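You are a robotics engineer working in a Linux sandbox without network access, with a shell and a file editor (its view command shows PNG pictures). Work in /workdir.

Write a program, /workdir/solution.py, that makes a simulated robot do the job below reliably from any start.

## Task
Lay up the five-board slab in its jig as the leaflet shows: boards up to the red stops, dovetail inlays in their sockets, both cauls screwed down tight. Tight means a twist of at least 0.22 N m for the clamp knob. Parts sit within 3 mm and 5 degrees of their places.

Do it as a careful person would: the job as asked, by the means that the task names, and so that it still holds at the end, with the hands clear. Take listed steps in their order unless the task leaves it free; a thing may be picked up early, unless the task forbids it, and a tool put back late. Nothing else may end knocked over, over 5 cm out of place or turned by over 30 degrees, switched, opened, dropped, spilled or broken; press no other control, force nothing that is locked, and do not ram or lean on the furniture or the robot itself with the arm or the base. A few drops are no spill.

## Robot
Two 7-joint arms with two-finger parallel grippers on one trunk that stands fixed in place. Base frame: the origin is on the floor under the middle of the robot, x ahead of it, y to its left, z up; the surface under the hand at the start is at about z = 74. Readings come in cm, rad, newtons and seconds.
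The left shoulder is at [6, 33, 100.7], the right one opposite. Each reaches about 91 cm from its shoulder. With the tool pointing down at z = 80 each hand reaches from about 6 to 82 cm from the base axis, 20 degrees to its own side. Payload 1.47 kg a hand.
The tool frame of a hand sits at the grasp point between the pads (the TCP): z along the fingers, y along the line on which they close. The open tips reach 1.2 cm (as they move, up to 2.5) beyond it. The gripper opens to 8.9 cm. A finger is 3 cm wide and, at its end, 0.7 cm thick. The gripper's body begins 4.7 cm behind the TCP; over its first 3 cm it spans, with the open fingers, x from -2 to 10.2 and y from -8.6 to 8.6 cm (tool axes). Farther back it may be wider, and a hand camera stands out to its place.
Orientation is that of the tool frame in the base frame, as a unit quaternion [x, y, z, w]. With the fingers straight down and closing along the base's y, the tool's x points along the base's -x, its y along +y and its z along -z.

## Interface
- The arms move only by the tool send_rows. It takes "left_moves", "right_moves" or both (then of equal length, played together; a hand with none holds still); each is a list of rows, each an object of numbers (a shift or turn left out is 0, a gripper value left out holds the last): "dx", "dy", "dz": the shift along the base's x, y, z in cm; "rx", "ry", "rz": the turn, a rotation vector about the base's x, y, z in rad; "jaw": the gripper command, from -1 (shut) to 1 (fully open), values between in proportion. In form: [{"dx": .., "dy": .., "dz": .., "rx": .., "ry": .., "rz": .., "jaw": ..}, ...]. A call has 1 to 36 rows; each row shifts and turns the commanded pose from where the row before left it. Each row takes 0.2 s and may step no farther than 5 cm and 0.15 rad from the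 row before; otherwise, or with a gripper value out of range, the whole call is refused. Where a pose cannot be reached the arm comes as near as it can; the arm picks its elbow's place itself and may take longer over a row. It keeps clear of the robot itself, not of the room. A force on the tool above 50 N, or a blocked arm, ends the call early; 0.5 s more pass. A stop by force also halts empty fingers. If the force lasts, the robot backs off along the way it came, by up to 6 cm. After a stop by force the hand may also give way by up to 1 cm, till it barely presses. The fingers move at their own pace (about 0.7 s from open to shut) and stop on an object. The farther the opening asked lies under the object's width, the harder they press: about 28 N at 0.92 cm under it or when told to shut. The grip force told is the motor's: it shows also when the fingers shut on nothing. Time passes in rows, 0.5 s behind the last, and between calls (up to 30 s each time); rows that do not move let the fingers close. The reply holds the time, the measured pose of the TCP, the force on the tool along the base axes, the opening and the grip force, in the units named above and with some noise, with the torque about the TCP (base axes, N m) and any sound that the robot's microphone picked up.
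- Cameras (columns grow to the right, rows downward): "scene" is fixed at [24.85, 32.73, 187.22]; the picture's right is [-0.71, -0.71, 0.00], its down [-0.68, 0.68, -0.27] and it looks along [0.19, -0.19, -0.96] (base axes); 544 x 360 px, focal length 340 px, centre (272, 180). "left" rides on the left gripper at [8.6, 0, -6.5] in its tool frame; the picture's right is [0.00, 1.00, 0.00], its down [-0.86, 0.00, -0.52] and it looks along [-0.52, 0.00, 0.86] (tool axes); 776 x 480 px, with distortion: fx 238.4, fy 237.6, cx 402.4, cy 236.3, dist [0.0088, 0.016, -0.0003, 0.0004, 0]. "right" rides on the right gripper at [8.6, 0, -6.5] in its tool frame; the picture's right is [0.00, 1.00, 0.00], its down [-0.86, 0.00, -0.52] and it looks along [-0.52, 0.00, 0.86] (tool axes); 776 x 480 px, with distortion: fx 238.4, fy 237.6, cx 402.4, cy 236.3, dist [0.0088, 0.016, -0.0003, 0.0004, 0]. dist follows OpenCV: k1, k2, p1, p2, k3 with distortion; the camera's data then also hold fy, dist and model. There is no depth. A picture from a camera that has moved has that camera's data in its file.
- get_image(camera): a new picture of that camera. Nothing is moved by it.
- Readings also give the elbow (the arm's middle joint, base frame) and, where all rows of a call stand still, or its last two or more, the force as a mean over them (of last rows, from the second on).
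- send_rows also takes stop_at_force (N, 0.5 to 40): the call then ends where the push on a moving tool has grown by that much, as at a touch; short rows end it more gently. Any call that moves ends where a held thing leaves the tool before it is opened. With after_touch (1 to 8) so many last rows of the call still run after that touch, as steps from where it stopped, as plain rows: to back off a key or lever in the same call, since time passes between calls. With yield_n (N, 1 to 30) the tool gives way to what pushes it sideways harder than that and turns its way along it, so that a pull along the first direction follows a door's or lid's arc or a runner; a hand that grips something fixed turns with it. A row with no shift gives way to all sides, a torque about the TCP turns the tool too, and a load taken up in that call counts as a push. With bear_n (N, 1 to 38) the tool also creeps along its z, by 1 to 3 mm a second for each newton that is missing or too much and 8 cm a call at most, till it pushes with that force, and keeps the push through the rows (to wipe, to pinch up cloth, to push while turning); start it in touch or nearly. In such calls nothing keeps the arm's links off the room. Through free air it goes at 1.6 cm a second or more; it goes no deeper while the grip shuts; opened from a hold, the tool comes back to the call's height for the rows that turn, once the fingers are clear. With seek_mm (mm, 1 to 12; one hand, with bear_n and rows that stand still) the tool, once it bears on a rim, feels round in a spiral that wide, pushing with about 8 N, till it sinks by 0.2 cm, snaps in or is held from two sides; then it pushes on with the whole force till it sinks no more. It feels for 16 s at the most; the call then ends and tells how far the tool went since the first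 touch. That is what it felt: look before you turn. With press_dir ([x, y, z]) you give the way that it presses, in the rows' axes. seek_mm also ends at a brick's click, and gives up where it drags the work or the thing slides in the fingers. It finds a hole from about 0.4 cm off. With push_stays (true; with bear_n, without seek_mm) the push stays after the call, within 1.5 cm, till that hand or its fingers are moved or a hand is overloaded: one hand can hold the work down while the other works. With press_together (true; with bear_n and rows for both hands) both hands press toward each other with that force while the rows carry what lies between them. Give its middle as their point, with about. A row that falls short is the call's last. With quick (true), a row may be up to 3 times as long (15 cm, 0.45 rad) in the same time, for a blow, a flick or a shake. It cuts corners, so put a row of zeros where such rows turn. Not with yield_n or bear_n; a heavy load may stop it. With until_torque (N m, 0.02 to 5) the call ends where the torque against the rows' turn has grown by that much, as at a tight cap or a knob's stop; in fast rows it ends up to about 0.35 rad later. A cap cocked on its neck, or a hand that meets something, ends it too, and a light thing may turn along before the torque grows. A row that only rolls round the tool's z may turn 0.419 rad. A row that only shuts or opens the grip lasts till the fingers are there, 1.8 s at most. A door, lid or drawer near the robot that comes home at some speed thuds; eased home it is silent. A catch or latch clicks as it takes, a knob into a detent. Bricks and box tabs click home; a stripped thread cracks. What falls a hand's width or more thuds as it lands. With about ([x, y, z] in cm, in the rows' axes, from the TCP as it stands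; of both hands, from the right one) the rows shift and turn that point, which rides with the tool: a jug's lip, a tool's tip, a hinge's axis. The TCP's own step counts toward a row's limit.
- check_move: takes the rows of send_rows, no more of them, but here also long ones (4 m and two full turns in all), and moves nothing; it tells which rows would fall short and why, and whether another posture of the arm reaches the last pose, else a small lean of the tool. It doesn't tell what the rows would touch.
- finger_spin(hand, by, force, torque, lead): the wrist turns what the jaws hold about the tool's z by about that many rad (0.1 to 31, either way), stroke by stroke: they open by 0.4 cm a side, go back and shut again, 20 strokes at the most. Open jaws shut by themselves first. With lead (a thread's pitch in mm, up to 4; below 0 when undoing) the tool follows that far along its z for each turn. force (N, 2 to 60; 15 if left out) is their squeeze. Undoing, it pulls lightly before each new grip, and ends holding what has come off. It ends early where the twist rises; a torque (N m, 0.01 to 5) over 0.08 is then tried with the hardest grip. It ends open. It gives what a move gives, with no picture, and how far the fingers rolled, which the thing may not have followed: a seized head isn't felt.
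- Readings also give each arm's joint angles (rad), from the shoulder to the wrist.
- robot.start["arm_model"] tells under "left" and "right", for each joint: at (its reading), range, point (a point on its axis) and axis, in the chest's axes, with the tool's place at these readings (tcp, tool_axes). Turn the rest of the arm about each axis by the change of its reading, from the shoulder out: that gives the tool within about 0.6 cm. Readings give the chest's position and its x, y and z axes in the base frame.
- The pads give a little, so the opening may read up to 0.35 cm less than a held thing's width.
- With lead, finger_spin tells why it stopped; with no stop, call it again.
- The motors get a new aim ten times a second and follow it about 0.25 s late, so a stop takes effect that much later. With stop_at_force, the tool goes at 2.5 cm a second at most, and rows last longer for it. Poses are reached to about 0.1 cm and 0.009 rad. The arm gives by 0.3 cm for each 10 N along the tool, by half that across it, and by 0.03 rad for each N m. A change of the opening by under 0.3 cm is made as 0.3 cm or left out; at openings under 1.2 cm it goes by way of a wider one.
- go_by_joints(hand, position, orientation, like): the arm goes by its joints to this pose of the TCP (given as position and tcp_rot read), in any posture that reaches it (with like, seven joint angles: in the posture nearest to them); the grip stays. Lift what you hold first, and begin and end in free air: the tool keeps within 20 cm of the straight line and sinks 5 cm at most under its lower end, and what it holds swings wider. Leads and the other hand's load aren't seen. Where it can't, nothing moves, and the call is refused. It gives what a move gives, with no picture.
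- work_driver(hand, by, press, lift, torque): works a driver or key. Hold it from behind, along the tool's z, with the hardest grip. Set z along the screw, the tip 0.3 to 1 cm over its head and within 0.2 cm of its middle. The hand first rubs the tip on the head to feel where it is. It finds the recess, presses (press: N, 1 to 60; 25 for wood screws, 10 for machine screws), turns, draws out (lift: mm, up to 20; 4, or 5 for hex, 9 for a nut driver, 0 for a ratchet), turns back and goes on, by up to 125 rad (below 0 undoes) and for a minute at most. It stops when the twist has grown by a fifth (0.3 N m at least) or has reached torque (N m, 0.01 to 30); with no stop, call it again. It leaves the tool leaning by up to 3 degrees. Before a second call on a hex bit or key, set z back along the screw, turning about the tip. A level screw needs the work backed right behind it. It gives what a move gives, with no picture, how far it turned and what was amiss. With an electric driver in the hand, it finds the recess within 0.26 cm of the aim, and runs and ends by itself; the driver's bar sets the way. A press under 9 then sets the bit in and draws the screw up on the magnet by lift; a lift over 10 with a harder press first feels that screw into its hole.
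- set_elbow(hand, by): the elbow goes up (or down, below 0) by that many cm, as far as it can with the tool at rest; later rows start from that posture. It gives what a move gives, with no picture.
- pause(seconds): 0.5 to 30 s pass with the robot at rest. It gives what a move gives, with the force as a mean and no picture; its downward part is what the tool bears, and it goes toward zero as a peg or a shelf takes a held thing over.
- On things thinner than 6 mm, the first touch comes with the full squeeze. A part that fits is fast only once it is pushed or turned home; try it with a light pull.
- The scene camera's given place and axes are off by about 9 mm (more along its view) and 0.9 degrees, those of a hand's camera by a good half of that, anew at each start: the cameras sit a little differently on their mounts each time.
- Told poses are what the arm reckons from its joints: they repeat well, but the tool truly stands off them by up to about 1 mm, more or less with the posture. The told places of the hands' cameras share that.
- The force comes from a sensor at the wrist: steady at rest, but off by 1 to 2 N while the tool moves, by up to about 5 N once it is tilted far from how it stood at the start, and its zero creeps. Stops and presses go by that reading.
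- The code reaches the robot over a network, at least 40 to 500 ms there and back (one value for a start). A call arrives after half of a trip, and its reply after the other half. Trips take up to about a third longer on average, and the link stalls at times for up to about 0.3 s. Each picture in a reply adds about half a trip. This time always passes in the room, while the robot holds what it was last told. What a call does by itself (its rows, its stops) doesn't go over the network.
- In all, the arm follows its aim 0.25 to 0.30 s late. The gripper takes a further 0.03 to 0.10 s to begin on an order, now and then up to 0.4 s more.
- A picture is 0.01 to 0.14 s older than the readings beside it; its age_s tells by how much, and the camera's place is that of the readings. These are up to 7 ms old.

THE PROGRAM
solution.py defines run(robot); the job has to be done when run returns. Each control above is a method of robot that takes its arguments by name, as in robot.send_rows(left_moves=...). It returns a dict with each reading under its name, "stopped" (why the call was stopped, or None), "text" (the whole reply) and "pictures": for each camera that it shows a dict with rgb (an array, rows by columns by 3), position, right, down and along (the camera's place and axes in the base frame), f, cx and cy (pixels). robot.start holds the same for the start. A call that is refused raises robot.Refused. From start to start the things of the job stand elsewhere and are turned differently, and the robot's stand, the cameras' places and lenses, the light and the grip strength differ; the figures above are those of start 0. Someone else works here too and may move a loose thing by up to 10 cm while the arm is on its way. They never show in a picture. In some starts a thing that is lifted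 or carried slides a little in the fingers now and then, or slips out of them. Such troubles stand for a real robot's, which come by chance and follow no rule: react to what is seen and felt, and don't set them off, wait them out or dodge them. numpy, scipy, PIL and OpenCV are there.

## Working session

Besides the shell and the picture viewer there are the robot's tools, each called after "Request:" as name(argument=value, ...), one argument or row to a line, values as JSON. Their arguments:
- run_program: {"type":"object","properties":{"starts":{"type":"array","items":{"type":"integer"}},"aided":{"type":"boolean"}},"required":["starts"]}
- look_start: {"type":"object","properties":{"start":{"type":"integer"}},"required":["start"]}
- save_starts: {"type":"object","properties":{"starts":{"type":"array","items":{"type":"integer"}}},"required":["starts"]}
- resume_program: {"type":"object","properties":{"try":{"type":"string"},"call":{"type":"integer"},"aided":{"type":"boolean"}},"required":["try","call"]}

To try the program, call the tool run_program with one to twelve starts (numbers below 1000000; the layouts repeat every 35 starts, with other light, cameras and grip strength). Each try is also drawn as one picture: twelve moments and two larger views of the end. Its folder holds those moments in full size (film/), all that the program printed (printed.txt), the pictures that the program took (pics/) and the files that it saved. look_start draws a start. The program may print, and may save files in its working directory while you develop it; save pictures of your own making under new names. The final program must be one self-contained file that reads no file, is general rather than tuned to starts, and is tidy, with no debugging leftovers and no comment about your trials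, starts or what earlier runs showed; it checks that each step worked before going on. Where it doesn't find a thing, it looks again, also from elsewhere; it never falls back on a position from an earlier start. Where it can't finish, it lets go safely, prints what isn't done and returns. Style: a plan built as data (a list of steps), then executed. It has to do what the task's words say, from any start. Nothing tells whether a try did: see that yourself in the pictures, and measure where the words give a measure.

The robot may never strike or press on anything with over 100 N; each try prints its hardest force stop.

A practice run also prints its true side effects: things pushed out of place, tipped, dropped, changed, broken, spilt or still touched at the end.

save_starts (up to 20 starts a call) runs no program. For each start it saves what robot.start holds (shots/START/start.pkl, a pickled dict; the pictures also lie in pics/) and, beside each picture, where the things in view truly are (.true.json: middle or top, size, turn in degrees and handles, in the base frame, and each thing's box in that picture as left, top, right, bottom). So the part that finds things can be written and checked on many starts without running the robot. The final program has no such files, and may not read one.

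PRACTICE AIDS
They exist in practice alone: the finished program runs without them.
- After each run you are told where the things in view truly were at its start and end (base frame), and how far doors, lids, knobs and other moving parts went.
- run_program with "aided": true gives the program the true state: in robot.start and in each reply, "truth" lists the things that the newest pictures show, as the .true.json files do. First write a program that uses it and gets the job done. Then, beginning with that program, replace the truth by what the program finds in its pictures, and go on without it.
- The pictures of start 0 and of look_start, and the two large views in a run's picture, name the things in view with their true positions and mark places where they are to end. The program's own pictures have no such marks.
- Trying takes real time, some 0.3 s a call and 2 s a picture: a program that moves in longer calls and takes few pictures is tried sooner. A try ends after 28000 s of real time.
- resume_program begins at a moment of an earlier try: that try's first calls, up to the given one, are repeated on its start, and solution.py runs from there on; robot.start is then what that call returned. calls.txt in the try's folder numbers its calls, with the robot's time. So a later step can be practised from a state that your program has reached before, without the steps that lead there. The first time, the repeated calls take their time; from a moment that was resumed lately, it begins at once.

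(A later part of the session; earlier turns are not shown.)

```bash
cd /workdir; cat dev/src/e_job.py
```

```text
# ---------------------------------------------------------------- the work


def board_place(index):
    return pose_at(STOP_X - (index + 0.5) * BOARD_WIDTH, FENCE_Y - BOARD_LENGTH / 2, RAIL_TOP)


class Joiner:
    """The skills that the plan's steps call on."""

    def __init__(self, robot):
        self.link = Link(robot)
        self.arms = [Arm(self.link, name) for name in SHOULDERS]
        self.left, self.right = self.arms
        self.bench = Bench()
        self.parked = set()
        self.upset = False

    # ---- getting about and looking

    def park(self, arm):
        if arm not in self.parked:
            yaw = np.clip(wrap(heading(arm.aim)), -90, 90)
            self.bench.travel(arm, tool_pose([40, arm.side * 58, self.bench.level + 28], yaw))
            self.parked.add(arm)
            if arm.contortion > 0.6:
                arm.tidy()

    def go(self, arm, target):
        """Travel with one arm, with the other out of its way."""
        self.park(self.left if arm is self.right else self.right)
        if arm.contortion > 1 and not arm.load:
            self.park(arm)
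        self.parked.discard(arm)
        self.bench.travel(arm, target)

    def look(self, arms, points, yaws=None):
        """A picture of the points, by the first of the arms that can take one."""
        for arm in arms:
            turns = yaws or sorted(range(-135, 181, 45), key=lambda yaw: abs(wrap(yaw - heading(arm.aim))))
            viewpoint = self.bench.viewpoint(arm, points, turns)
            if viewpoint is not None:
                self.go(arm, viewpoint)
                arm.jaws(MAX_OPENING)
                return arm.picture()
        raise OutOfSight("no camera can be brought to see the place")

    def area(self, x0, x1, y0, y1, z=0.0):
        return apply(self.bench.jig, prism(rectangle(x0, x1, y0, y1), z, z))

    def nearest_arms(self, point):
        return sorted(self.arms, key=lambda arm: np.linalg.norm(point - arm.shoulder) + 15 * (arm in self.parked))

    def find_fixtures(self):
        """Find the jig and the leaflet's stand, roughly, from high up."""
        for x, y in product((44, 36), (14, 26, 2)):
            self.go(self.left, tool_pose([x, y, BENCH_Z + 38], 90))
            view = self.left.picture()
            fit = find_jig(view)
            if not fit:
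                continue
            jig = Thing(JIG, pose_at(*fit.pose[:2, 3], BENCH_Z, heading(fit.pose)))
            view.camera = jig.pose @ inverse(fit.pose) @ view.camera
            view.bench_tint = view.common_tints(jig.pose[:3, 3], 19, [jig])[0]
            leaflet = find_leaflet(view, jig.pose)
            if leaflet:
                self.bench.jig, self.bench.things = jig.pose, [jig, Thing(LEAFLET, leaflet.pose)]
                return
        raise Trouble("the jig and its leaflet are not in sight")

    def calibrate(self, name):
        """Find a camera's true mount, and the jig as that arm reckons it, from pictures and a touch on the plate."""
        arm, bench, sightings = getattr(self, name), self.bench, []
        for yaw in arm.side * np.array([90, 0, -90]):
            view = self.look([arm], self.area(-11, 11, -11, 11, 2), [yaw, yaw - 20, yaw + 20, yaw - 40, yaw + 40])
            sightings.append((view, find_jig(view, bench.jig)))
        if not all(fit for _, fit in sightings):
            raise Trouble("the jig is not clear in the pictures")
        touch = bench.jig @ tips_at(-7, 3 * arm.side, PLATE_TOP, 3.0, -90 * arm.side)
        arm.jaws(3.0)
        self.go(arm, raised(touch, 2 * HOVER))
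        arm.move(raised(touch, 2))
        if not arm.feel(raised(touch, -2), 3, 0.15):
            raise Trouble("the jig's plate was not felt")
        arm.follow([raised(arm.aim, -0.1)])
        level = arm.tool[2, 3] - tip_reach(arm.opening) - PLATE_TOP
        arm.move(raised(touch, 2 * HOVER))
        mount, jig, misfit = solve_mount(sightings, level)
        if misfit > 2.5:
            raise Trouble("the pictures of the jig do not agree")
        for fixture in bench.things:
            fixture.pose = jig @ inverse(bench.jig) @ fixture.pose
        arm.mount, arm.jig, bench.jig = mount, jig, jig
        tints = [view.common_tints(jig[:3, 3], 19, bench.things)[0] for view, _ in sightings]
        arm.bench_tint = np.median(tints, axis=0)

    def survey(self, kinds=tuple(STOCK)):
        """Look the bench over, from more and more places, till all parts of these kinds are accounted for."""
        areas = [(-18, 28, 16, 46), (-18, 28, -44, -14), (-18, 28, -60, -34), (-18, 28, 30, 58), (-22, 26, -16, 16),
                 (14, 32, 0, 30), (14, 32, -34, -6), (10, 32, -56, -30), (14, 34, 24, 52),
                 (-20, 4, -38, -14), (-20, 4, -58, -34), (-20, 4, 16, 44), (-6, 16, -44, -16), (-6, 16, 18, 46)]
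        for area in areas:
            if not any(self.bench.missing(kind) for kind in kinds):
                return
            points = self.area(*area)
            middle = points.mean(axis=0)
            with suppress(OutOfSight):
                self.bench.observe(self.look(self.nearest_arms(middle), points), middle, 34)

    def look_round(self, kind, spot, half, least_merit):
        """Look at a patch from three sides for a part that lies anyhow; return the pictures and its fit, if any."""
        middle, views = np.r_[spot[:2], self.bench.level], []
        points = np.array(prism(polygon(half, 8, *spot[:2]), spot[2] - 2, spot[2] + 2))
        for yaws in ((-80, -50, -110, -140), (0, 25, -25), (80, 50, 110, 140)):
            with suppress(OutOfSight):
                views.append(self.look(self.nearest_arms(middle), points, yaws))
        if len(views) < 2:
            return views, None
        return views, locate(views, kind, self.bench.things, middle, half + max(kind.size) / 2, least_merit)

    def hunt(self, kind, near, patches):
        """Search so many patches of the bench, the nearest to a point first, for a stray part."""
        bench = self.bench
        grid = apply(bench.jig, list(product((-9, 8, 24), range(-51, 52, 17), [2.5])))
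        spots = sorted([np.r_[near[:2], bench.level + 2.5], *grid], key=lambda spot: np.linalg.norm(spot - near))
        for spot in spots[:patches]:
            if not bench.missing(kind):
                return
            views, fit = self.look_round(kind, spot, 10, 0.3 if kind.small else 0.42)
            if fit and kind.small:
                fit = self.look_round(kind, Thing(kind, fit.pose).middle, 4, 0.42)[1]
            if fit:
                bench.add(kind, fit.pose)
            for view in views:
                bench.observe(view, spot, 16)

    def find_lost(self):
        for thing in list(self.bench.lost):
            self.hunt(thing.kind, thing.middle, 6)
            self.bench.lost = [other for other in self.bench.lost if other is not thing]

    def loose_parts(self, kind, place):
        """The loose parts of a kind, the handiest for a place first; one that lies on the jig must go first."""
        bench = self.bench
        self.find_lost()
        if not bench.loose(kind):
            self.survey([kind])
        if not bench.loose(kind):
            self.hunt(kind, place[:3, 3], 22)
        things = sorted(bench.loose(kind), key=lambda thing: thing.failures + distance(thing.pose, place) / 100)
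        if not things:
            raise Trouble(f"no {kind.name} is in sight")
        return [thing for thing in things if thing.middle[2] > bench.level + 2 and thing.failures < 4] or things

    def look_closely(self, arm, thing, yaw):
        """Look at a thing and its neighbours, and tell whether it still lies where it was."""
        before = thing.pose
        yaws = [yaw + turn for turn in (0, 30, -30, 60, -60, 90, -90, 180)]
        view = self.look([arm], apply(thing.pose, thing.kind.shape.corners), yaws)
        self.bench.observe(view, before[:3, 3], 16)
        return thing in self.bench.things and is_near(before, thing.pose, 0.7)

    # ---- taking and carrying

    def pick(self, arm, thing, grip):
        bench, kind, target = self.bench, thing.kind, thing.pose @ grip.tool
        opening = bench.opening_for(target, grip.width, thing, (*SPARES, 0.6))
        if not opening:
            raise Trouble(f"no room for the fingers at the {kind.name}")
        thing.grips_tried += (grip,)
        arm.jaws(opening)
        self.go(arm, backed(target, HOVER))
        if thing.failures < 3 and not bench.confirms(arm.picture(), thing):  # one hard to make out is left to the feel
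            self.miss(thing, f"the {kind.name} is no longer where it was")
        if arm.feel(target, 5, 0.45) and distance(arm.tool, target) > 0.3:
            self.miss(thing, f"the fingers met something above the {kind.name}")
        arm.jaws(0)
        if arm.opening < 0.6 or (grip.exact and abs(arm.opening - grip.width + 0.1) > 0.4):
            self.miss(thing, f"the fingers missed the {kind.name}")
        offset = twist_between(inverse(grip.tool), inverse(arm.tool) @ thing.pose)
        arm.load, arm.load_pose = thing, twisted(inverse(grip.tool), offset * [1, 0, 1, 0, 1, 0])
        arm.taken_at, arm.dropped = target, False
        bench.things.remove(thing)
        bottom = kind.heights(thing.pose).min() - bench.level
        if arm.feel(raised(target, max(HOVER, (STUD_TOP + 1 - bottom) * (kind is CAUL and bottom > 1))), 12, 0.5):
            arm.feel(target, 4)
            if kind is CAUL and bottom > 1:
                self.unjam(arm, thing.pose, grip)
            self.miss(self.release(arm), f"the {kind.name} is caught on something")
        if not kind.small:
            self.inspect_load(arm, grip.exact)

    def unjam(self, arm, caul, grip):
        """Swing a caul that is cocked on one stud off the top of the other, and lay it flat."""
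        hole = min(apply(caul, [(-STUD_X, 0, 1), (STUD_X, 0, 1)]), key=lambda point: point[2])
        askew = wrap(heading(caul) - heading(self.bench.jig), 180)
        swung = pose_at(*hole, np.copysign(max(0, 5 - abs(askew)), askew)) @ shifted(caul, -hole)
        flat = CAUL.levelled(swung)
        flat = raised(flat, hole[2] - 1 - flat[2, 3])
        arm.follow(arm.route([swung @ grip.tool, flat @ grip.tool], 0.2), stop_at_force=12)

    def miss(self, thing, complaint):
        self.bench.lose(thing)
        raise Trouble(complaint)

    def inspect_load(self, arm, exact=True):
        """Measure how the part sits in the fingers now, and return the picture. In an exact grip it cannot roll."""
        view, kind, tool = arm.picture(), arm.load.kind, arm.tool
        if kind.small:
            spans, slack, lenience = [search_span(y=0.1, z=0.9)], [0.005, 0.005, 0.3, 0.001, 0.001, 0.001], 0.28
        else:
            spans = [search_span(x=0.6 * wide, y=0.2, z=0.5 * wide, pitch=5 * wide) for wide in (0.4, 1, 2)]
            slack = [0.5, 0.1, 0.3, 0.015, 0.15, 0.015] if exact else [0.5, 0.3, 0.3, 0.1, 0.15, 0.1]
            lenience = 0 if exact else 0.12
        fits = [fit_edges([view], kind.shape, tool @ arm.load_pose, span, np.array(slack), axes=tool[:3, :3])
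                for span in spans]
        best = max(fits, key=lambda fit: fit.support + 0.04 * (fit is fits[0]))
        if best.support < arm.load.least_support - lenience:
            raise Trouble(f"the {kind.name} is not clear in the fingers")
        slide = twist_between(arm.load_pose, inverse(tool) @ best.pose)
        possible = [0, 0, slide[2] > 0.2, 0, 0, 0] if kind.small else [1, 0, 1, 0, 1, 0]
        arm.load_pose = twisted(arm.load_pose, slide * possible)
        return view

    def carry(self, arm, pose):
        """Bring the load to a pose in free air, whatever it does in the fingers; return the last picture."""
        for _ in range(4):
            self.go(arm, pose @ inverse(arm.load_pose))
            view = self.inspect_load(arm)
            error = twist_between(arm.tool @ arm.load_pose, pose)
            if np.linalg.norm(error[:3]) < 0.5 and np.linalg.norm(error[3:]) < 0.05:
                return view
        raise Trouble(f"the {arm.load.kind.name} keeps moving in the fingers")

    def release(self, arm, spare=0.9):
        thing, arm.load = arm.load, None
        thing.pose = arm.tool @ arm.load_pose
        self.bench.things.append(thing)
        arm.jaws(arm.opening + spare)
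        arm.move(backed(arm.aim, HOVER), pace=2)
        return thing

    def set_down(self, arm, pose):
        """Set the load down exactly, with a new look at it if it touches too soon."""
        for _ in range(3):
            self.carry(arm, raised(pose, 3.2))
            target = pose @ inverse(arm.load_pose)
            arm.feel(raised(target, -0.3), 4)
            if arm.tool[2, 3] - target[2, 3] < 0.5:
                return self.release(arm)
        raise Trouble(f"the {arm.load.kind.name} met something on its way down")

    def set_aside(self, arm, target):
        """Lower the load by feel to where the tool is at about the target, and let go."""
        self.go(arm, raised(target, HOVER))
        arm.feel(raised(target, -0.8), 4, 0.4)
        return self.release(arm, 1.3)

    def drag_nearer(self, thing):
        """Hook the finger tips behind a long part that is too far to grip, and draw it toward the robot."""
        if thing.kind.small or thing.middle[2] > self.bench.level + 1.5:
            return False
        across = 0 if thing.kind in BOARD_KINDS else 90
        bench, outline = self.bench, apply(thing.pose, thing.kind.shape.points)
        options = product((11, 7, 4), (10, 20, 30, 38, 45, 50), (0, 3, -3), self.arms, (0, 180))
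        for pull, tilt, along, arm, side in options:
            frame, slope = thing.pose @ pose_at(yaw=across + side), np.radians(tilt)
            behind = min(thing.kind.size[:2]) / 2 + 0.7 + np.tan(slope) + 1.5 * np.cos(slope)
            hook = frame @ tips_at(behind, along, 1.0 + 1.5 * np.sin(slope), 7.0, 0, tilt)
            drawn = -pull * frame[:3, 0]
            strains = (arm.strain(tool) for tool in (hook, raised(hook, HOVER), shifted(hook, drawn)))
            hand_gaps = (bench.hand_clearance(shifted(hook, share * drawn), 7.0, thing) for share in (0, 0.5, 1))
            if (drawn[0] < 0 and np.isfinite(max(strains)) and min(hand_gaps) > 0.5
                    and all(bench.clearance(outline + share * drawn, ignore=thing) > room
                            for share, room in ((0.3, 0.3), (0.6, 0.3), (1, 1.8)))):
                if self.look_closely(arm, thing, heading(hook)):
                    arm.jaws(7.0)
                    self.go(arm, raised(hook, HOVER))
                    if not arm.feel(hook, 5):
                        arm.feel(shifted(hook, drawn), 12, 0.5)
                        thing.pose = shifted(thing.pose, drawn * max(0, distance(arm.tool, hook) - 0.8) / pull)
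                    arm.move(raised(arm.aim, HOVER))
                return True
        return False

    def slide_clear(self, thing):
        """Press the finger tips on a part that lies too close to others to be gripped, and slide it away from them."""
< truncated lines 288-359 >
...and tell how far each lies off its place along x and y."""
        bench, view = self.bench, self.look_at_slab()
        jig = fit_edges([view], JIG.shape, bench.jig, search_span(0.5, 0.5, yaw=1), others=bench.things[1:]).pose
        for board in boards:
            guess = jig @ inverse(bench.jig) @ board.pose
            fit = fit_edges([view], board.kind.shape, guess, search_span(0.6, 0.9, yaw=1.5), others=bench.others(board))
            if fit.support < 0.5:
                self.miss(board, f"the {board.kind.name} is not seen in its place")
            board.pose = bench.jig @ inverse(jig) @ fit.pose
        return np.array([self.offset(board)[:2, 3] for board in boards])

    def offset(self, board):
        """A board's pose in the frame of its place."""
        return inverse(self.bench.jig @ board_place(BOARD_KINDS.index(board.kind))) @ board.pose

    def laid_boards(self):
        return [thing for kind in BOARD_KINDS for thing in self.bench.things if thing.kind is kind and thing.placed]

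    def lay_board(self, index):
        """Set a board on the rails with room for the fingers, then slide it up to those before it."""
        kind, place = BOARD_KINDS[index], board_place(index)
        if index:
            self.lay_board(index - 1)
        if any(board.kind is kind for board in self.laid_boards()):
            return
        landing = self.bench.jig @ place @ pose_at(-2.1, -0.5)
        board = self.loose_parts(kind, landing)[0]
        x, y, z, *turn = twist_between(np.eye(4), self.offset(board))
        if x > 0.5 or not -3 < y < 0.3 or abs(z) > 0.25 or np.hypot(*turn[:2]) > 0.03 or abs(turn[2]) > 0.2:
            board = self.set_down(*self.fetch(kind, landing))
            x, y = self.offset(board)[:2, 3]
        self.push(place[0, 3] + x - BOARD_WIDTH / 2, 0, (1, 0, 0), -x)
        board.pose = self.bench.jig @ place @ pose_at(0, y)
        if abs(self.measure_boards([*self.laid_boards(), board])[-1, 0]) > 0.3:
            raise Trouble("the board is not up to the stops")
        board.placed = True

    def square_boards(self, most_step):
        """Push every board against the fence and all against the stops; see that their ends are flush to a step."""
        self.lay_board(len(BOARDS) - 1)
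        boards = self.laid_boards()
        for index, board in enumerate(boards):
            gap = max(0.3, 0.1 - self.offset(board)[1, 3])
            self.push(board_place(index)[0, 3], FENCE_Y - BOARD_LENGTH - gap, (0, 1, 0), gap)
            board.pose = self.bench.jig @ board_place(index)
        self.push(STOP_X - len(BOARDS) * BOARD_WIDTH - 0.3, 0, (1, 0, 0), 0.3)
        errors = self.measure_boards(boards)
        if abs(errors).max() > 0.25 or abs(np.diff(errors[:, 1])).max() > most_step:
            raise Trouble("the boards are not flush")

    # ---- inlays

    def take_aim(self, arm, over):
        """Bring the load over its place, after a look down on that; return the picture and the load as it hung then."""
        tool = over @ inverse(arm.load_pose)
        shifts = [-back * tool[:3, 0] * [1, 1, 0] for back in ((6, 3, 0) if arm.load.kind.small else (0,))]
        shift = next((shift for shift in shifts if np.isfinite(arm.strain(shifted(tool, shift)))), shifts[-1])
        view = self.carry(arm, shifted(over, shift))
        load = Thing(arm.load.kind, arm.tool @ arm.load_pose)
        arm.move(over @ inverse(arm.load_pose))
        return view, load

    def work_in(self, arm, rim, spots, probe, depth):
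        """Lower the load from its pose at a rim to a depth under that, feeling round where its given spots catch."""
        def sunk():
            return rim[2, 3] - apply(arm.tool @ arm.load_pose, spots)[:, 2].max()

        for trial in range(20):
            aside = np.sqrt(trial / 19) * np.array([0.32 * np.cos(2.4 * trial), 0.2 * np.sin(2.4 * trial), 0])
            tool = shifted(rim, apply(pose_at(yaw=heading(arm.aim)), aside)) @ inverse(arm.load_pose)
            arm.move(raised(tool, 0.3), pace=1)
            arm.settle(raised(tool, 0.3), apply(arm.load_pose, spots), 0.04 * len(spots))
            arm.follow(arm.route([raised(arm.aim, tool[2, 3] - probe - arm.aim[2, 3])], 0.2))
            if not arm.load.kind.small:
                self.inspect_load(arm)
            entered = sunk() > 0.55 * probe
            if entered and depth > probe:
                arm.feel(raised(arm.aim, probe - depth - 0.9), 7, 0.2)
            if entered and sunk() > depth - 0.4:
                return
            arm.move(raised(arm.aim, tool[2, 3] + 0.6 + entered - arm.aim[2, 3]), pace=0.5)
            if entered or trial % 4 == 3:
                self.inspect_load(arm)
        raise Trouble(f"the {arm.load.kind.name} catches and does not go in")

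    def leave_at(self, arm, goal):
        """Let go of the load in its place, and see that it lies there."""
        thing = self.release(arm)
        fit = fit_edges([arm.picture()], thing.kind.shape, goal, search_span(0.6, 0.6), others=self.bench.others(thing))
        if fit.support < 0.45 or distance(fit.pose, goal) > (0.3 if thing.kind.small else 0.6):
            self.miss(thing, f"the {thing.kind.name} is not seen in its place")
        thing.pose, thing.placed = goal, True

    def set_inlay(self, joint, y):
        bench = self.bench
        socket = pose_at(STOP_X - (joint + 1) * BOARD_WIDTH, y + FENCE_Y - BOARD_LENGTH / 2, SLAB_TOP - SOCKET_DEPTH)
        if bench.in_place(INLAY, bench.jig @ socket):
            return
        arm, goal = self.fetch(INLAY, bench.jig @ socket)
        view, load = self.take_aim(arm, raised(goal, SOCKET_DEPTH + 2.6))
        guesses = []
        for index in (joint, joint + 1):
            board, place = self.laid_boards()[index], bench.jig @ board_place(index)
            fit = fit_edges([view], board.kind.shape, place, search_span(0.4, 0.4, yaw=1),
                            others=[*bench.others(board), load], focus=goal[:3, 3])
            if fit.support < 0.4:
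                raise Trouble("the socket is not clear in the picture")
            guesses.append(fit.pose @ inverse(place) @ goal)
        goal = twisted(guesses[0], twist_between(*guesses) / 2)
        self.work_in(arm, raised(goal, SOCKET_DEPTH), [(0, 0, 0)], 0.4, SOCKET_DEPTH)
        self.leave_at(arm, goal)

    # ---- cauls and knobs

    def free_knobs(self):
        """Move into the open each knob that could not be taken straight from where it lies once the clamps are on."""
        bench = self.bench
        goals = [bench.jig @ pose_at(0, 0, STUD_TOP + HOVER, turn) for turn in range(0, 360, 45)]
        self.survey([KNOB])
        for _ in range(4):
            for knob in bench.loose(KNOB):
                later = bench.when_clamped()
                if knob not in bench.things or later.transfer(self.arms, knob, knob.pose, goals):
                    continue
                if not self.regrip(knob, goals) and not any(later.roomy_holds(self.arms, knob, knob.pose)):
                    self.slide_clear(knob)
                self.find_lost()

    def aim_at_studs(self, arm, goal):
        """Bring the load over the studs, and return its goal as this arm has it; the load may hide most of the jig."""
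        bench = self.bench
        view, load = self.take_aim(arm, raised(goal, bench.level + STUD_TOP + 1.8 - goal[2, 3]))
        fit = fit_edges([view], JIG.shape, arm.jig, search_span(0.3, 0.3, yaw=0.5), others=[*bench.things[1:], load],
                        focus=goal[:3, 3] if load.kind.small else None)
        jig = fit.pose if fit.support > 0.4 and fit.seen > 0.06 else arm.jig
        return jig @ inverse(bench.jig) @ goal

    def fit_caul(self, y):
        place = self.bench.jig @ pose_at(0, y, SLAB_TOP)
        if self.bench.in_place(CAUL, place):
            return
        arm, goal = self.fetch(CAUL, place)
        goal = self.aim_at_studs(arm, goal)
        depth = STUD_TOP - SLAB_TOP
        self.work_in(arm, raised(goal, depth), [(-STUD_X, 0, 0), (STUD_X, 0, 0)], 0.7, depth)
        self.leave_at(arm, goal)

    def start_knob(self, x, y):
        """Set a knob on its stud and run it down till it stands just over the caul."""
        bench = self.bench
        knob = bench.in_place(KNOB, bench.jig @ pose_at(x, y, CAUL_TOP), THREAD_TOP + 0.2 - CAUL_TOP)
        if not knob:
            arm, goal = self.fetch(KNOB, bench.jig @ pose_at(x, y, STUD_TOP))
            self.work_in(arm, self.aim_at_studs(arm, goal), [(0, 0, 0)], LEAD_IN, LEAD_IN)
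            knob = self.release(arm, 1.2)
            knob.pose, knob.placed = pose_at(*knob.pose[:2, 3], bench.level + THREAD_TOP, heading(knob.pose)), True
        turns = (knob.pose[2, 3] - bench.level - CAUL_TOP - 0.15) / THREAD_PITCH
        if turns > 0.2:
            self.turn_knob(knob, 45 * round(8 * turns), 0.4, SNUG)
        return knob

    def turn_knob(self, knob, most, rate, torque):
        """Turn a knob clockwise, stroke by stroke, by an angle or till it holds a torque; tell whether it does."""
        arm, grip, stroke = self.bench.stroke_for(self.nearest_arms(knob.pose[:3, 3]), knob)
        self.go(arm, raised(knob.pose @ grip.tool, HOVER))
        arm.jaws(KNOB_WIDTH + 1.2)
        tight = False
        while most > 0 and not tight:
            start, centre, angle = knob.pose @ grip.tool, knob.pose[:3, 3], min(stroke, most)
            arm.move(start, pace=1.5)
            idle = arm.twist(centre)
            arm.jaws(0)
            if abs(arm.opening - KNOB_WIDTH) > 0.35:
                self.miss(knob, "the knob is not on its stud")
            if arm.turn(-angle, centre, rate, until_torque=0.75 * torque):
                for _ in range(12):
                    arm.turn(-0.7, centre, rate)
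                    tight = arm.twist(centre) - idle > torque
                    if tight:
                        break
                angle = (heading(start) - heading(arm.tool) + 10) % 360 - 10
            arm.jaws(KNOB_WIDTH + 1.2)
            most -= max(angle, 5)
            sunk = min(THREAD_PITCH * angle / 360, centre[2] - self.bench.level - CAUL_TOP)
            knob.pose = knob.pose @ pose_at(z=-sunk, yaw=-wrap(angle, 45))
            if most > 0 and not tight:
                arm.turn(angle, centre, 0.4)
        arm.move(raised(arm.aim, HOVER), pace=2)
        return tight

    def tighten(self, y):
        """Tighten a caul's two knobs by turns, since one alone would lever the caul off the slab."""
        knobs = [self.start_knob(x, y) for x in (-STUD_X, STUD_X)]
        torques, stage = (SNUG, SNUG, TIGHT, TIGHT, TIGHT), 0
        for count, knob in enumerate(knobs * 16):
            share = 1.0 if count < 18 else 0.75  # a weak grip slips short of the full margin
            stage = stage + 1 if self.turn_knob(knob, 90, 0.07, share * torques[stage]) else 0
            if stage == len(torques):
                return
        raise Trouble("the knobs do not get tight")

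    def inspect_slab(self):
        """See that the clamping has left every part in its place."""
        bench, view = self.bench, self.look_at_slab()
        for part in (thing for thing in bench.things if thing.placed):
            fit = fit_edges([view], part.kind.shape, part.pose, search_span(0.5, 0.5), others=bench.others(part))
            if fit.seen > 0.4 and fit.support < 0.38:
                raise Trouble(f"the {part.kind.name} is not seen in its place")

    # ---- setbacks

    def recover(self):
        """After a failed attempt: put back what is held, get the hands clear, and find what has gone astray."""
        bench = self.bench
        for arm in self.arms if self.upset else ():
            if arm.load and not arm.holding:
                arm.load.pose = arm.tool @ arm.load_pose
                bench.lose(arm.load)
                arm.load = None
            if not arm.load:
                arm.jaws(arm.opening + 1.2)
            arm.withdraw(min(arm.tool[2, 3] + HOVER, bench.level + 18))
            if arm.load:
                bench.lose(self.set_aside(arm, arm.taken_at))
        self.upset = False
        self.find_lost()

    def give_up(self):
        """Leave nothing in the hands, and the hands clear of the work, as far as that can be done."""
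        self.bench.lost = []
        for arm in sorted(self.arms, key=lambda arm: not arm.load):
            with suppress(Trouble):
                if arm.load and arm.holding:
                    arm.feel(raised(arm.aim, self.bench.level - arm.aim[2, 3]), 4, 0.5)
            arm.load = None
            with suppress(Trouble):
                arm.jaws(arm.opening + 1.2)
                arm.withdraw(self.bench.level + 16)
                self.park(arm)

    def finish(self):
        for arm in self.arms:
            self.park(arm)


# ---------------------------------------------------------------- the plan


@dataclass
class Step:
    what: str
    skill: str
    arguments: tuple = ()
    attempts: int = 10


def make_plan():
    """The leaflet's steps in their order: boards, inlays, cauls, knobs."""
    sides = {"left": RAIL_Y, "right": -RAIL_Y}
    plan = [Step("find the jig", "find_fixtures")]
    plan += [Step(f"calibrate the {name} camera", "calibrate", (name,)) for name in SHOULDERS]
    plan += [Step("find the parts", "survey")]
    plan += [Step(f"lay the {colour} board", "lay_board", (index,)) for index, colour in enumerate(BOARDS)]
    plan += [Step("push the boards up to the stops", "square_boards", (0.1,))]
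    plan += [Step(f"set inlay {number + 1} between {BOARDS[joint]} and {BOARDS[joint + 1]}", "set_inlay", (joint, y))
             for joint, sockets in enumerate(JOINTS) for number, y in enumerate(sockets)]
    plan += [Step("push the slab up to the stops", "square_boards", (0.25,))]
    plan += [Step("move the knobs into the open", "free_knobs")]
    plan += [Step(f"fit the {side} caul", "fit_caul", (y,)) for side, y in sides.items()]
    for side, y in sides.items():
        plan += [Step(f"run down the {end} {side} knob", "start_knob", (x, y))
                 for end, x in (("far", STUD_X), ("near", -STUD_X))]
        plan += [Step(f"tighten the {side} knobs", "tighten", (y,))]
    return plan + [Step("check the slab", "inspect_slab", attempts=2), Step("clear the hands", "finish")]


def perform(joiner, step):
    """Try a step till it has worked, and tell whether it has."""
    for _ in range(step.attempts):
        try:
            joiner.recover()
            getattr(joiner, step.skill)(*step.arguments)
            return True
        except Trouble as trouble:
            print(f"{step.what}: {trouble}")
            joiner.upset = True
    return False


def run(robot):
    joiner, plan = Joiner(robot), make_plan()
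    for number, step in enumerate(plan):
        if not perform(joiner, step):
            joiner.give_up()
            print("Not done: " + "; ".join(rest.what for rest in plan[number:]))
            return
    print("The slab is laid up and clamped.")
```

```bash
cd /workdir; cat dev/src/c_arm.py; sed -n 286,362p dev/src/e_job.py
```

```text
# ---------------------------------------------------------------- the arms

SHOULDERS = {"left": np.array([6.0, 33.0, 100.7]), "right": np.array([6.0, -33.0, 100.7])}
UPPER_ARM, FOREARM, WRIST_OFFSET, TOOL_LENGTH = 29.77, 35.12, 7.6, 24.7
POINT_DOWN = pose_at(roll=180)
HOVER = 4.5


class Trouble(Exception):
    """An attempt did not go as planned; the step may be tried again."""


class OutOfSight(Trouble):
    """A place cannot be looked at as asked; nothing has moved."""


def tool_pose(position, yaw, swing=(0, 0, 0)):
    """A tool that points down with its camera toward the yaw, then swung by a level rotation vector."""
    return twisted(pose_at(*position, yaw) @ POINT_DOWN, np.r_[0, 0, 0, swing])


def yaw_and_swing(tool):
    axis = np.cross([0, 0, -1], tool[:3, 2])
    swing = axis / (np.linalg.norm(axis) + 1e-12) * np.arctan2(np.linalg.norm(axis), -tool[2, 2])
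    return heading(twisted(tool, np.r_[0, 0, 0, -swing])), swing


def tips_at(x, y, z, opening, yaw, tilt=0.0, lean=0.0):
    """The tool pose that puts the middle of the finger tips at a point; tilt points them toward the camera's side."""
    return pose_at(x, y, z, yaw, -tilt, lean) @ pose_at(z=tip_reach(opening)) @ POINT_DOWN


def backed(tool, way):
    """The tool drawn up in the plane between its fingers."""
    up = np.array([0, 0, 1]) - tool[2, 1] * tool[:3, 1]
    return shifted(tool, way * up / np.linalg.norm(up))


@lru_cache(maxsize=None)
def hand_balls(opening):
    """The hand as balls (x, y, z, radius) in the tool frame."""
    tip, pad = tip_reach(opening), opening / 2
    knee = (np.interp(opening, [0, 5.3, MAX_OPENING], [4.2, 6.4, 7.7]),
            np.interp(opening, [0, MAX_OPENING], [-4.5, -6.5]))
    half = [(x, pad + radius, tip - back, radius)
            for back, radius in ((0.3, 0.37), (1.1, 0.6), (2.0, 0.62), (3.0, 0.62))
            for x in np.linspace(radius - 1.55, 1.55 - radius, 5)]
    half += [(0, *spot, 1.15) for spot in np.linspace((pad + 0.8, tip - 4.6), knee, 4)]
    half += [(x, y, z, 1.5) for x in (-1.2, 1.2) for y in (0.8, 2.4, 4.0) for z in (-5.8, -9)]
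    half += [(-4.5, 0.6, -8.8, 1.6), (-4.5, 0.6, -11, 1.6), (9.4, 0, -8, 2.2), (6, 0, -10.7, 1.3)]
    half += [(0, 0.8, -back, 4.6) for back in (13, 18, 23, 28)]
    return np.vstack([half, np.multiply(half, [1, -1, 1, 1])])


def hand_bottom(tool, opening):
    balls = hand_balls(round(opening, 1))
    return np.min(apply(tool, balls[:, :3])[:, 2] - balls[:, 3])


class Link:
    """The robot, with its newest readings."""

    def __init__(self, robot):
        self.robot, self.readings = robot, robot.start

    def call(self, control, **arguments):
        try:
            reply = getattr(self.robot, control)(**arguments)
        except self.robot.Refused as refusal:
            raise Trouble(f"{control} was refused: {refusal}") from refusal
        if "clock" in reply:
            self.readings = reply
        return reply


class Arm:
    """One arm. Rows are steps from the commanded pose, which is not told, so `aim` keeps track of it."""

    def __init__(self, link, name):
        self.link, self.name, self.shoulder = link, name, SHOULDERS[name]
        self.side = 1 if name == "left" else -1
        self.aim = self.tool
        self.mount = self.bench_tint = self.jig = None
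        self.load = self.load_pose = self.taken_at = None
        self.dropped = False

    def reading(self, what):
        return self.link.readings[f"{self.name}_{what}"]

    @property
    def tool(self):
        tool = pose_at(*self.reading("position"))
        tool[:3, :3] = Rotation.from_quat(self.reading("tcp_rot")).as_matrix()
        return tool

    @property
    def opening(self):
        return round(float(np.clip(self.reading("gripper_width"), 0, MAX_OPENING)), 2)

    @property
    def force(self):
        return np.array(self.link.readings.get(f"{self.name}_mean force", self.reading("force")))

    @property
    def holding(self):
        return not self.dropped and self.opening > 0.6

    def posture(self, tool):
        """For the arm in one plane with the tool: shoulder-to-wrist distance, wrist bend, last joint's roll."""
        reach = tool[:3, 3] - TOOL_LENGTH * tool[:3, 2] - self.shoulder
        x, y, down = reach @ tool[:3, :3]
        out = np.hypot(x, y) - WRIST_OFFSET
        stretch = np.hypot(out, down)
        fold = np.arccos(np.clip((stretch ** 2 + FOREARM ** 2 - UPPER_ARM ** 2) / (2 * stretch * FOREARM), -1, 1))
        return stretch, 77.25 - np.degrees(np.arctan2(down, out) + fold), np.degrees(np.arctan2(y, x))

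    def crowds_trunk(self, tool):
        """Whether the hand or the wrist comes too near the trunk or the other shoulder."""
        ends = apply(tool, [(0, 0, 0), (0, 0, -TOOL_LENGTH)])[:, :2]
        return ends[:, 0].min() < 14 or np.linalg.norm(ends - self.shoulder[:2] * [1, -1], axis=1).min() < 23

    def strain(self, tool):
        """How awkward a pose is for the arm; infinite where it is out of reach or near a dead spot."""
        stretch, bend, roll = self.posture(tool)
        least_bend = 12 if stretch < 54 else -18
        if not 17 < stretch < 64.0 or abs(roll) > 150 or bend < least_bend or self.crowds_trunk(tool):
            return np.inf
        return max(0, stretch - 61) / 3 + max(0, abs(roll) - 115) / 35 + max(0, 21 - stretch) / 4

    def effort(self, tool):
        """The strain of coming down to a pose."""
        return max(self.strain(tool), self.strain(backed(tool, HOVER)))

    def send(self, rows, **options):
        """Run the rows, and tell why the robot stopped early if it did."""
        stopped = self.link.call("send_rows", **{f"{self.name}_moves": rows}, **options)["stopped"]
        if stopped:
            self.aim = self.tool
            self.dropped |= "left the tool" in stopped
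        return stopped

    def line(self, start, end, pace):
        """Poses, one a row, that ease from start to end without rolling the last joint through its stop."""
        states = []
        for tool in (start, end):
            yaw, swing = yaw_and_swing(tool)
            roll = self.posture(tool)[2]
            if tool is self.aim:
                roll = np.degrees(self.side * self.reading("joint angles")[6])
            out = tool[:3, 3] - self.shoulder
            near = np.degrees(np.arctan2(out[1], out[0])) + roll
            states.append(np.r_[tool[:3, 3], np.radians(near + wrap(yaw - near)), swing])
        change = states[1] - states[0]
        if abs(wrap(np.degrees(change[3]))) < 15:
            change[3] = np.radians(wrap(np.degrees(change[3])))
        need = max(np.linalg.norm(change[:3]) / pace, (abs(change[3]) + np.linalg.norm(change[4:])) / 0.14)
        speeds = np.r_[0.3, 0.7, np.ones(int(np.ceil(need)) - 2), 0.7, 0.3] if need > 1 else np.ones(1)
        states = [states[0] + share * change for share in np.cumsum(speeds) / speeds.sum()]
        return [tool_pose(state[:3], np.degrees(state[3]), state[4:]) for state in states]

    def route(self, stations, pace):
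        return [tool for start, end in zip([self.aim, *stations], stations) for tool in self.line(start, end, pace)]

    def rows(self, poses):
        return [dict(zip(("dx", "dy", "dz", "rx", "ry", "rz"), twist_between(start, end).tolist()))
                for start, end in zip([self.aim, *poses], poses)]

    def follow(self, poses, **options):
        """Go through the poses, and tell why the robot stopped early if it did."""
        for first in range(0, len(poses), 36):
            batch = poses[first:first + 36]
            stopped = self.send(self.rows(batch), **options)
            short = distance(self.tool, batch[-1]) > 1.0
            self.aim = self.tool if stopped or short else batch[-1]
            if self.load and not self.holding:
                raise Trouble(f"the {self.load.kind.name} slipped out of the fingers")
            if stopped:
                return stopped
            if short:
                raise Trouble(f"the {self.name} arm fell short")
        return None

    def move(self, *stations, pace=4.0):
        """A move through free air."""
        stopped = self.follow(self.route(stations, min(pace, 2.5) if self.load else pace))
        if stopped:
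            raise Trouble(stopped)
        error = twist_between(self.aim, self.tool)
        self.aim = twisted(self.aim, error * (0.3 if np.linalg.norm(error * [1, 1, 1, 15, 15, 15]) < 0.35 else 1))

    def feel(self, target, newtons, pace=0.3):
        """Move toward the target till something pushes back, and tell whether something did."""
        return bool(self.follow(self.route([target], pace), stop_at_force=newtons))

    def withdraw(self, height):
        """Feel the way up to a height from wherever the hand has got stuck, and take the aim from there."""
        for _ in range(4):
            if self.tool[2, 3] < height - 0.5:
                with suppress(Trouble):
                    self.feel(backed(self.aim, height - self.tool[2, 3]), 15, 0.5)
        self.send([{}, {}])
        self.aim = self.tool

    def settle(self, target, points, tolerance):
        """Trim the aim till the given points of the tool stand over their targets: the joints move in small steps."""
        for trial in range(9):
            errors = apply(self.tool, points) - apply(target, points)
            if np.linalg.norm(errors[:, :2], axis=1).max() < tolerance * (1 + trial / 8):
                return
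            self.move(raised(target, 0.12 * (trial % 3)))

    def turn(self, angle, centre, rate, **options):
        """Turn the tool about the upright through a point, at a rate (rad a row); tell why it stopped early."""
        if self.aim[2, 2] > -0.999:
            rate, options = min(rate, 0.14), {**options, "about": (centre - self.aim[:3, 3]).tolist()}
        else:
            centre = self.aim[:3, 3]
        count = int(np.ceil(abs(np.radians(angle)) / rate))
        stopped = self.send([{"rz": float(np.radians(angle)) / count}] * count, **options)
        if not stopped:
            self.aim = pose_at(*centre, angle) @ shifted(self.aim, -centre)
        return stopped

    def twist(self, centre):
        """The torque (N m) with which something resists a clockwise turn about the upright through a point."""
        return self.reading("wrist_torque")[2] + np.cross(self.tool[:3, 3] - centre, self.force)[2] / 100

    def jaws(self, opening):
        opening = min(opening, MAX_OPENING)
        if abs(opening - self.opening) > 0.15:
            self.send([{"jaw": 2 * opening / MAX_OPENING - 1}])

    @property
    def contortion(self):
        """How far the joints have wandered from the posture with the elbow up; from 1 on that matters."""
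        joints = self.reading("joint angles")
        return max(abs(joints[0]) / 1.8, abs(joints[2]) / 1.6, abs(joints[4]) / 1.3, 0.7 * (joints[5] < 0))

    def tidy(self):
        """Bring the elbow back up; the hand must be high above the bench."""
        out = self.tool[:3, 3] - self.shoulder
        like = [-self.side * np.arctan2(out[1], out[0]), 0, 0, self.reading("joint angles")[3], 0, 1,
                self.side * np.radians(self.posture(self.tool)[2])]
        self.link.call("go_by_joints", hand=self.name, position=self.reading("position"),
                       orientation=self.reading("tcp_rot"), like=[float(angle) for angle in like])
        self.aim = self.tool

    def picture(self):
        self.send([{}])
        picture = self.link.call("get_image", camera=self.name)["pictures"][self.name]
        return View(picture, self.tool, self.opening, self.mount, self.bench_tint)


    def slide_clear(self, thing):
        """Press the finger tips on a part that lies too close to others to be gripped, and slide it away from them."""
        slide = self.bench.slide_for(self.nearest_arms(thing.middle), thing)
        if slide:
            arm, press, shift = slide
            arm.jaws(0)
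            self.go(arm, raised(press, HOVER))
            if arm.feel(raised(press, -0.8), 4):
                arm.follow([raised(arm.aim, -0.4)])
                arm.feel(shifted(arm.aim, shift), 18, 0.5)
            arm.move(raised(arm.aim, HOVER), pace=2)
            thing.pose = shifted(thing.pose, (arm.tool - press)[:3, 3] * [1, 1, 0])
            self.bench.lose(thing)
        return bool(slide)

    def regrip(self, thing, goals):
        """Set a part down where, and how, it is better placed for going to a goal; tell whether there is such a way."""
        plan = self.bench.relay(self.arms, thing, goals)
        if plan:
            arm, grip, let_go, rest = plan
            if self.look_closely(arm, thing, heading(thing.pose @ grip.tool)):
                self.pick(arm, thing, grip)
                self.set_aside(arm, let_go @ inverse(arm.load_pose)).pose = rest
                if slant(let_go) > slant(rest) + FLAT:
                    self.bench.lose(thing)
        return bool(plan)

    def fetch(self, kind, place):
        """Take a loose part of the kind in a grip that can bring it to the place; return the arm and the goal."""
        goals = [place @ pose_at(yaw=turn) for turn in np.arange(0, 360, kind.period)]
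        for _ in range(12):
            things = self.loose_parts(kind, place)
            plans = [(thing, self.bench.transfer(self.arms, thing, thing.pose, goals)) for thing in things]
            plans = [(plan[0] + thing.failures, thing, *plan[1:]) for thing, plan in plans if plan]
            if plans:
                _, thing, arm, grip, goal = min(plans, key=lambda plan: plan[0])
                if self.look_closely(arm, thing, heading(thing.pose @ grip.tool)):
                    self.pick(arm, thing, grip)
                    return arm, goal
            elif not (any(self.regrip(thing, goals) for thing in things)
                      or any(self.drag_nearer(thing) or self.slide_clear(thing) for thing in things)):
                self.miss(things[0], f"no way to grip the {kind.name}")
        raise Trouble(f"the {kind.name} could not be brought into a good grip")

    # ---- boards

    def push(self, x, y, direction, travel):
        """Push the boards from a point of their outline (jig frame) along x or y till they are held by the jig."""
        jig, opening = self.bench.jig, 6.0
        back = np.multiply(direction, [2.2, opening / 2 + 1.9, 0])
        way = jig[:3, :3] @ np.array(direction, float)
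        for tilt, arm in product((0, 10, 20), sorted(self.arms, key=lambda arm: arm in self.parked)):
            start = jig @ tips_at(x - back[0], y - back[1], 2.4, opening, 0, tilt)
            end = shifted(start, way * (travel + 1.8))
            if all(np.isfinite(arm.strain(tool)) for tool in (raised(start, HOVER), start, end)):
                if distance(arm.aim, start) > 5 or abs((arm.aim[:3, 3] - start[:3, 3]) @ way) > 0.5:
                    arm.move(raised(arm.aim, max(0, start[2, 3] + HOVER - arm.aim[2, 3])))
                    arm.jaws(opening)
                    self.go(arm, raised(start, HOVER))
                if arm.feel(start, 5, 0.5):
                    raise Trouble("the fingers met something beside the boards")
                held = arm.feel(end, 6, 0.2)
                arm.move(shifted(arm.aim, -1.2 * way), pace=1)
                if not held:
                    raise Trouble("the boards were not felt at the stops")
                return arm
        raise Trouble("the boards are out of reach")

    def look_at_slab(self):
        points = self.area(-10, 12, -13, 14, SLAB_TOP)
        return self.look(self.nearest_arms(points.mean(axis=0)), points)

    def measure_boards(self, boards):
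        """Take a picture of the boards on the rails, and tell how far each lies off its place along x and y."""
        bench, view = self.bench, self.look_at_slab()
        jig = fit_edges([view], JIG.shape, bench.jig, search_span(0.5, 0.5, yaw=1), others=bench.things[1:]).pose
        for board in boards:
```

```bash
cd /workdir; cat runs/032_start217/printed.txt; tail -60 runs/032_start217/calls.txt | cut -c1-220; ls runs/032_start217 runs/032_start217/film; cat /tmp/b.py
```

```text
fit the right caul: the caul is not clear in the fingers
fit the right caul: the caul is not clear in the fingers
fit the right caul: the right arm fell short
fit the right caul: the right arm fell short
fit the right caul: the right arm fell short
fit the right caul: the right arm fell short
fit the right caul: the right arm fell short
fit the right caul: the right arm fell short
fit the right caul: the right arm fell short
fit the right caul: the right arm fell short
Not done: fit the right caul; run down the far left knob; run down the near left knob; tighten the left knobs; run down the far right knob; run down the near right knob; tighten the right knobs; check the slab; clear the hands
659 1010.2 s send_rows
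660 1010.2 s get_image
661 1011.3 s send_rows
662 1012.3 s send_rows
663 1015.1 s send_rows
664 1016.1 s send_rows
665 1019.9 s send_rows
666 1020.9 s send_rows
667 1021.9 s send_rows
668 1024.5 s send_rows
669 1026.2 s send_rows
670 1027.6 s send_rows
671 1029.0 s send_rows
672 1030.0 s send_rows
673 1032.6 s send_rows
674 1033.6 s send_rows
675 1034.5 s send_rows
676 1037.4 s send_rows
677 1038.8 s send_rows
678 1040.2 s send_rows
679 1041.2 s send_rows
680 1043.8 s send_rows
681 1044.5 s send_rows
682 1045.5 s send_rows
683 1047.8 s send_rows
684 1049.7 s send_rows
685 1050.7 s send_rows
686 1053.3 s send_rows
687 1054.1 s send_rows
688 1055.1 s send_rows
689 1057.3 s send_rows
690 1059.3 s send_rows
691 1060.2 s send_rows
692 1062.8 s send_rows
693 1063.9 s send_rows
694 1064.8 s send_rows
695 1067.1 s send_rows
696 1069.1 s send_rows
697 1070.1 s send_rows
698 1072.7 s send_rows
699 1073.5 s send_rows
700 1074.5 s send_rows
701 1076.7 s send_rows
702 1078.7 s send_rows
703 1080.1 s send_rows
704 1081.1 s send_rows
705 1083.7 s send_rows
706 1084.4 s send_rows
707 1085.4 s send_rows
708 1087.6 s send_rows
709 1089.6 s send_rows
710 1090.6 s send_rows
711 1093.2 s send_rows
712 1095.7 s send_rows
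713 1096.7 s send_rows
714 1102.0 s send_rows
715 1103.0 s send_rows
716 1106.4 s send_rows
717 1107.1 s send_rows
718 1108.1 s send_rows
runs/032_start217:
calls.txt
film
film.png
pics
printed.txt
solution.py

runs/032_start217/film:
00_0s.png
01_41s.png
02_79s.png
03_139s.png
04_197s.png
05_275s.png
06_385s.png
07_529s.png
08_687s.png
09_849s.png
10_993s.png
11_1108s.png
SKIP=1
exec(open('/workdir/dev/off.py').read())
run='runs/032_start217';M,jig,names=calib(run)
```

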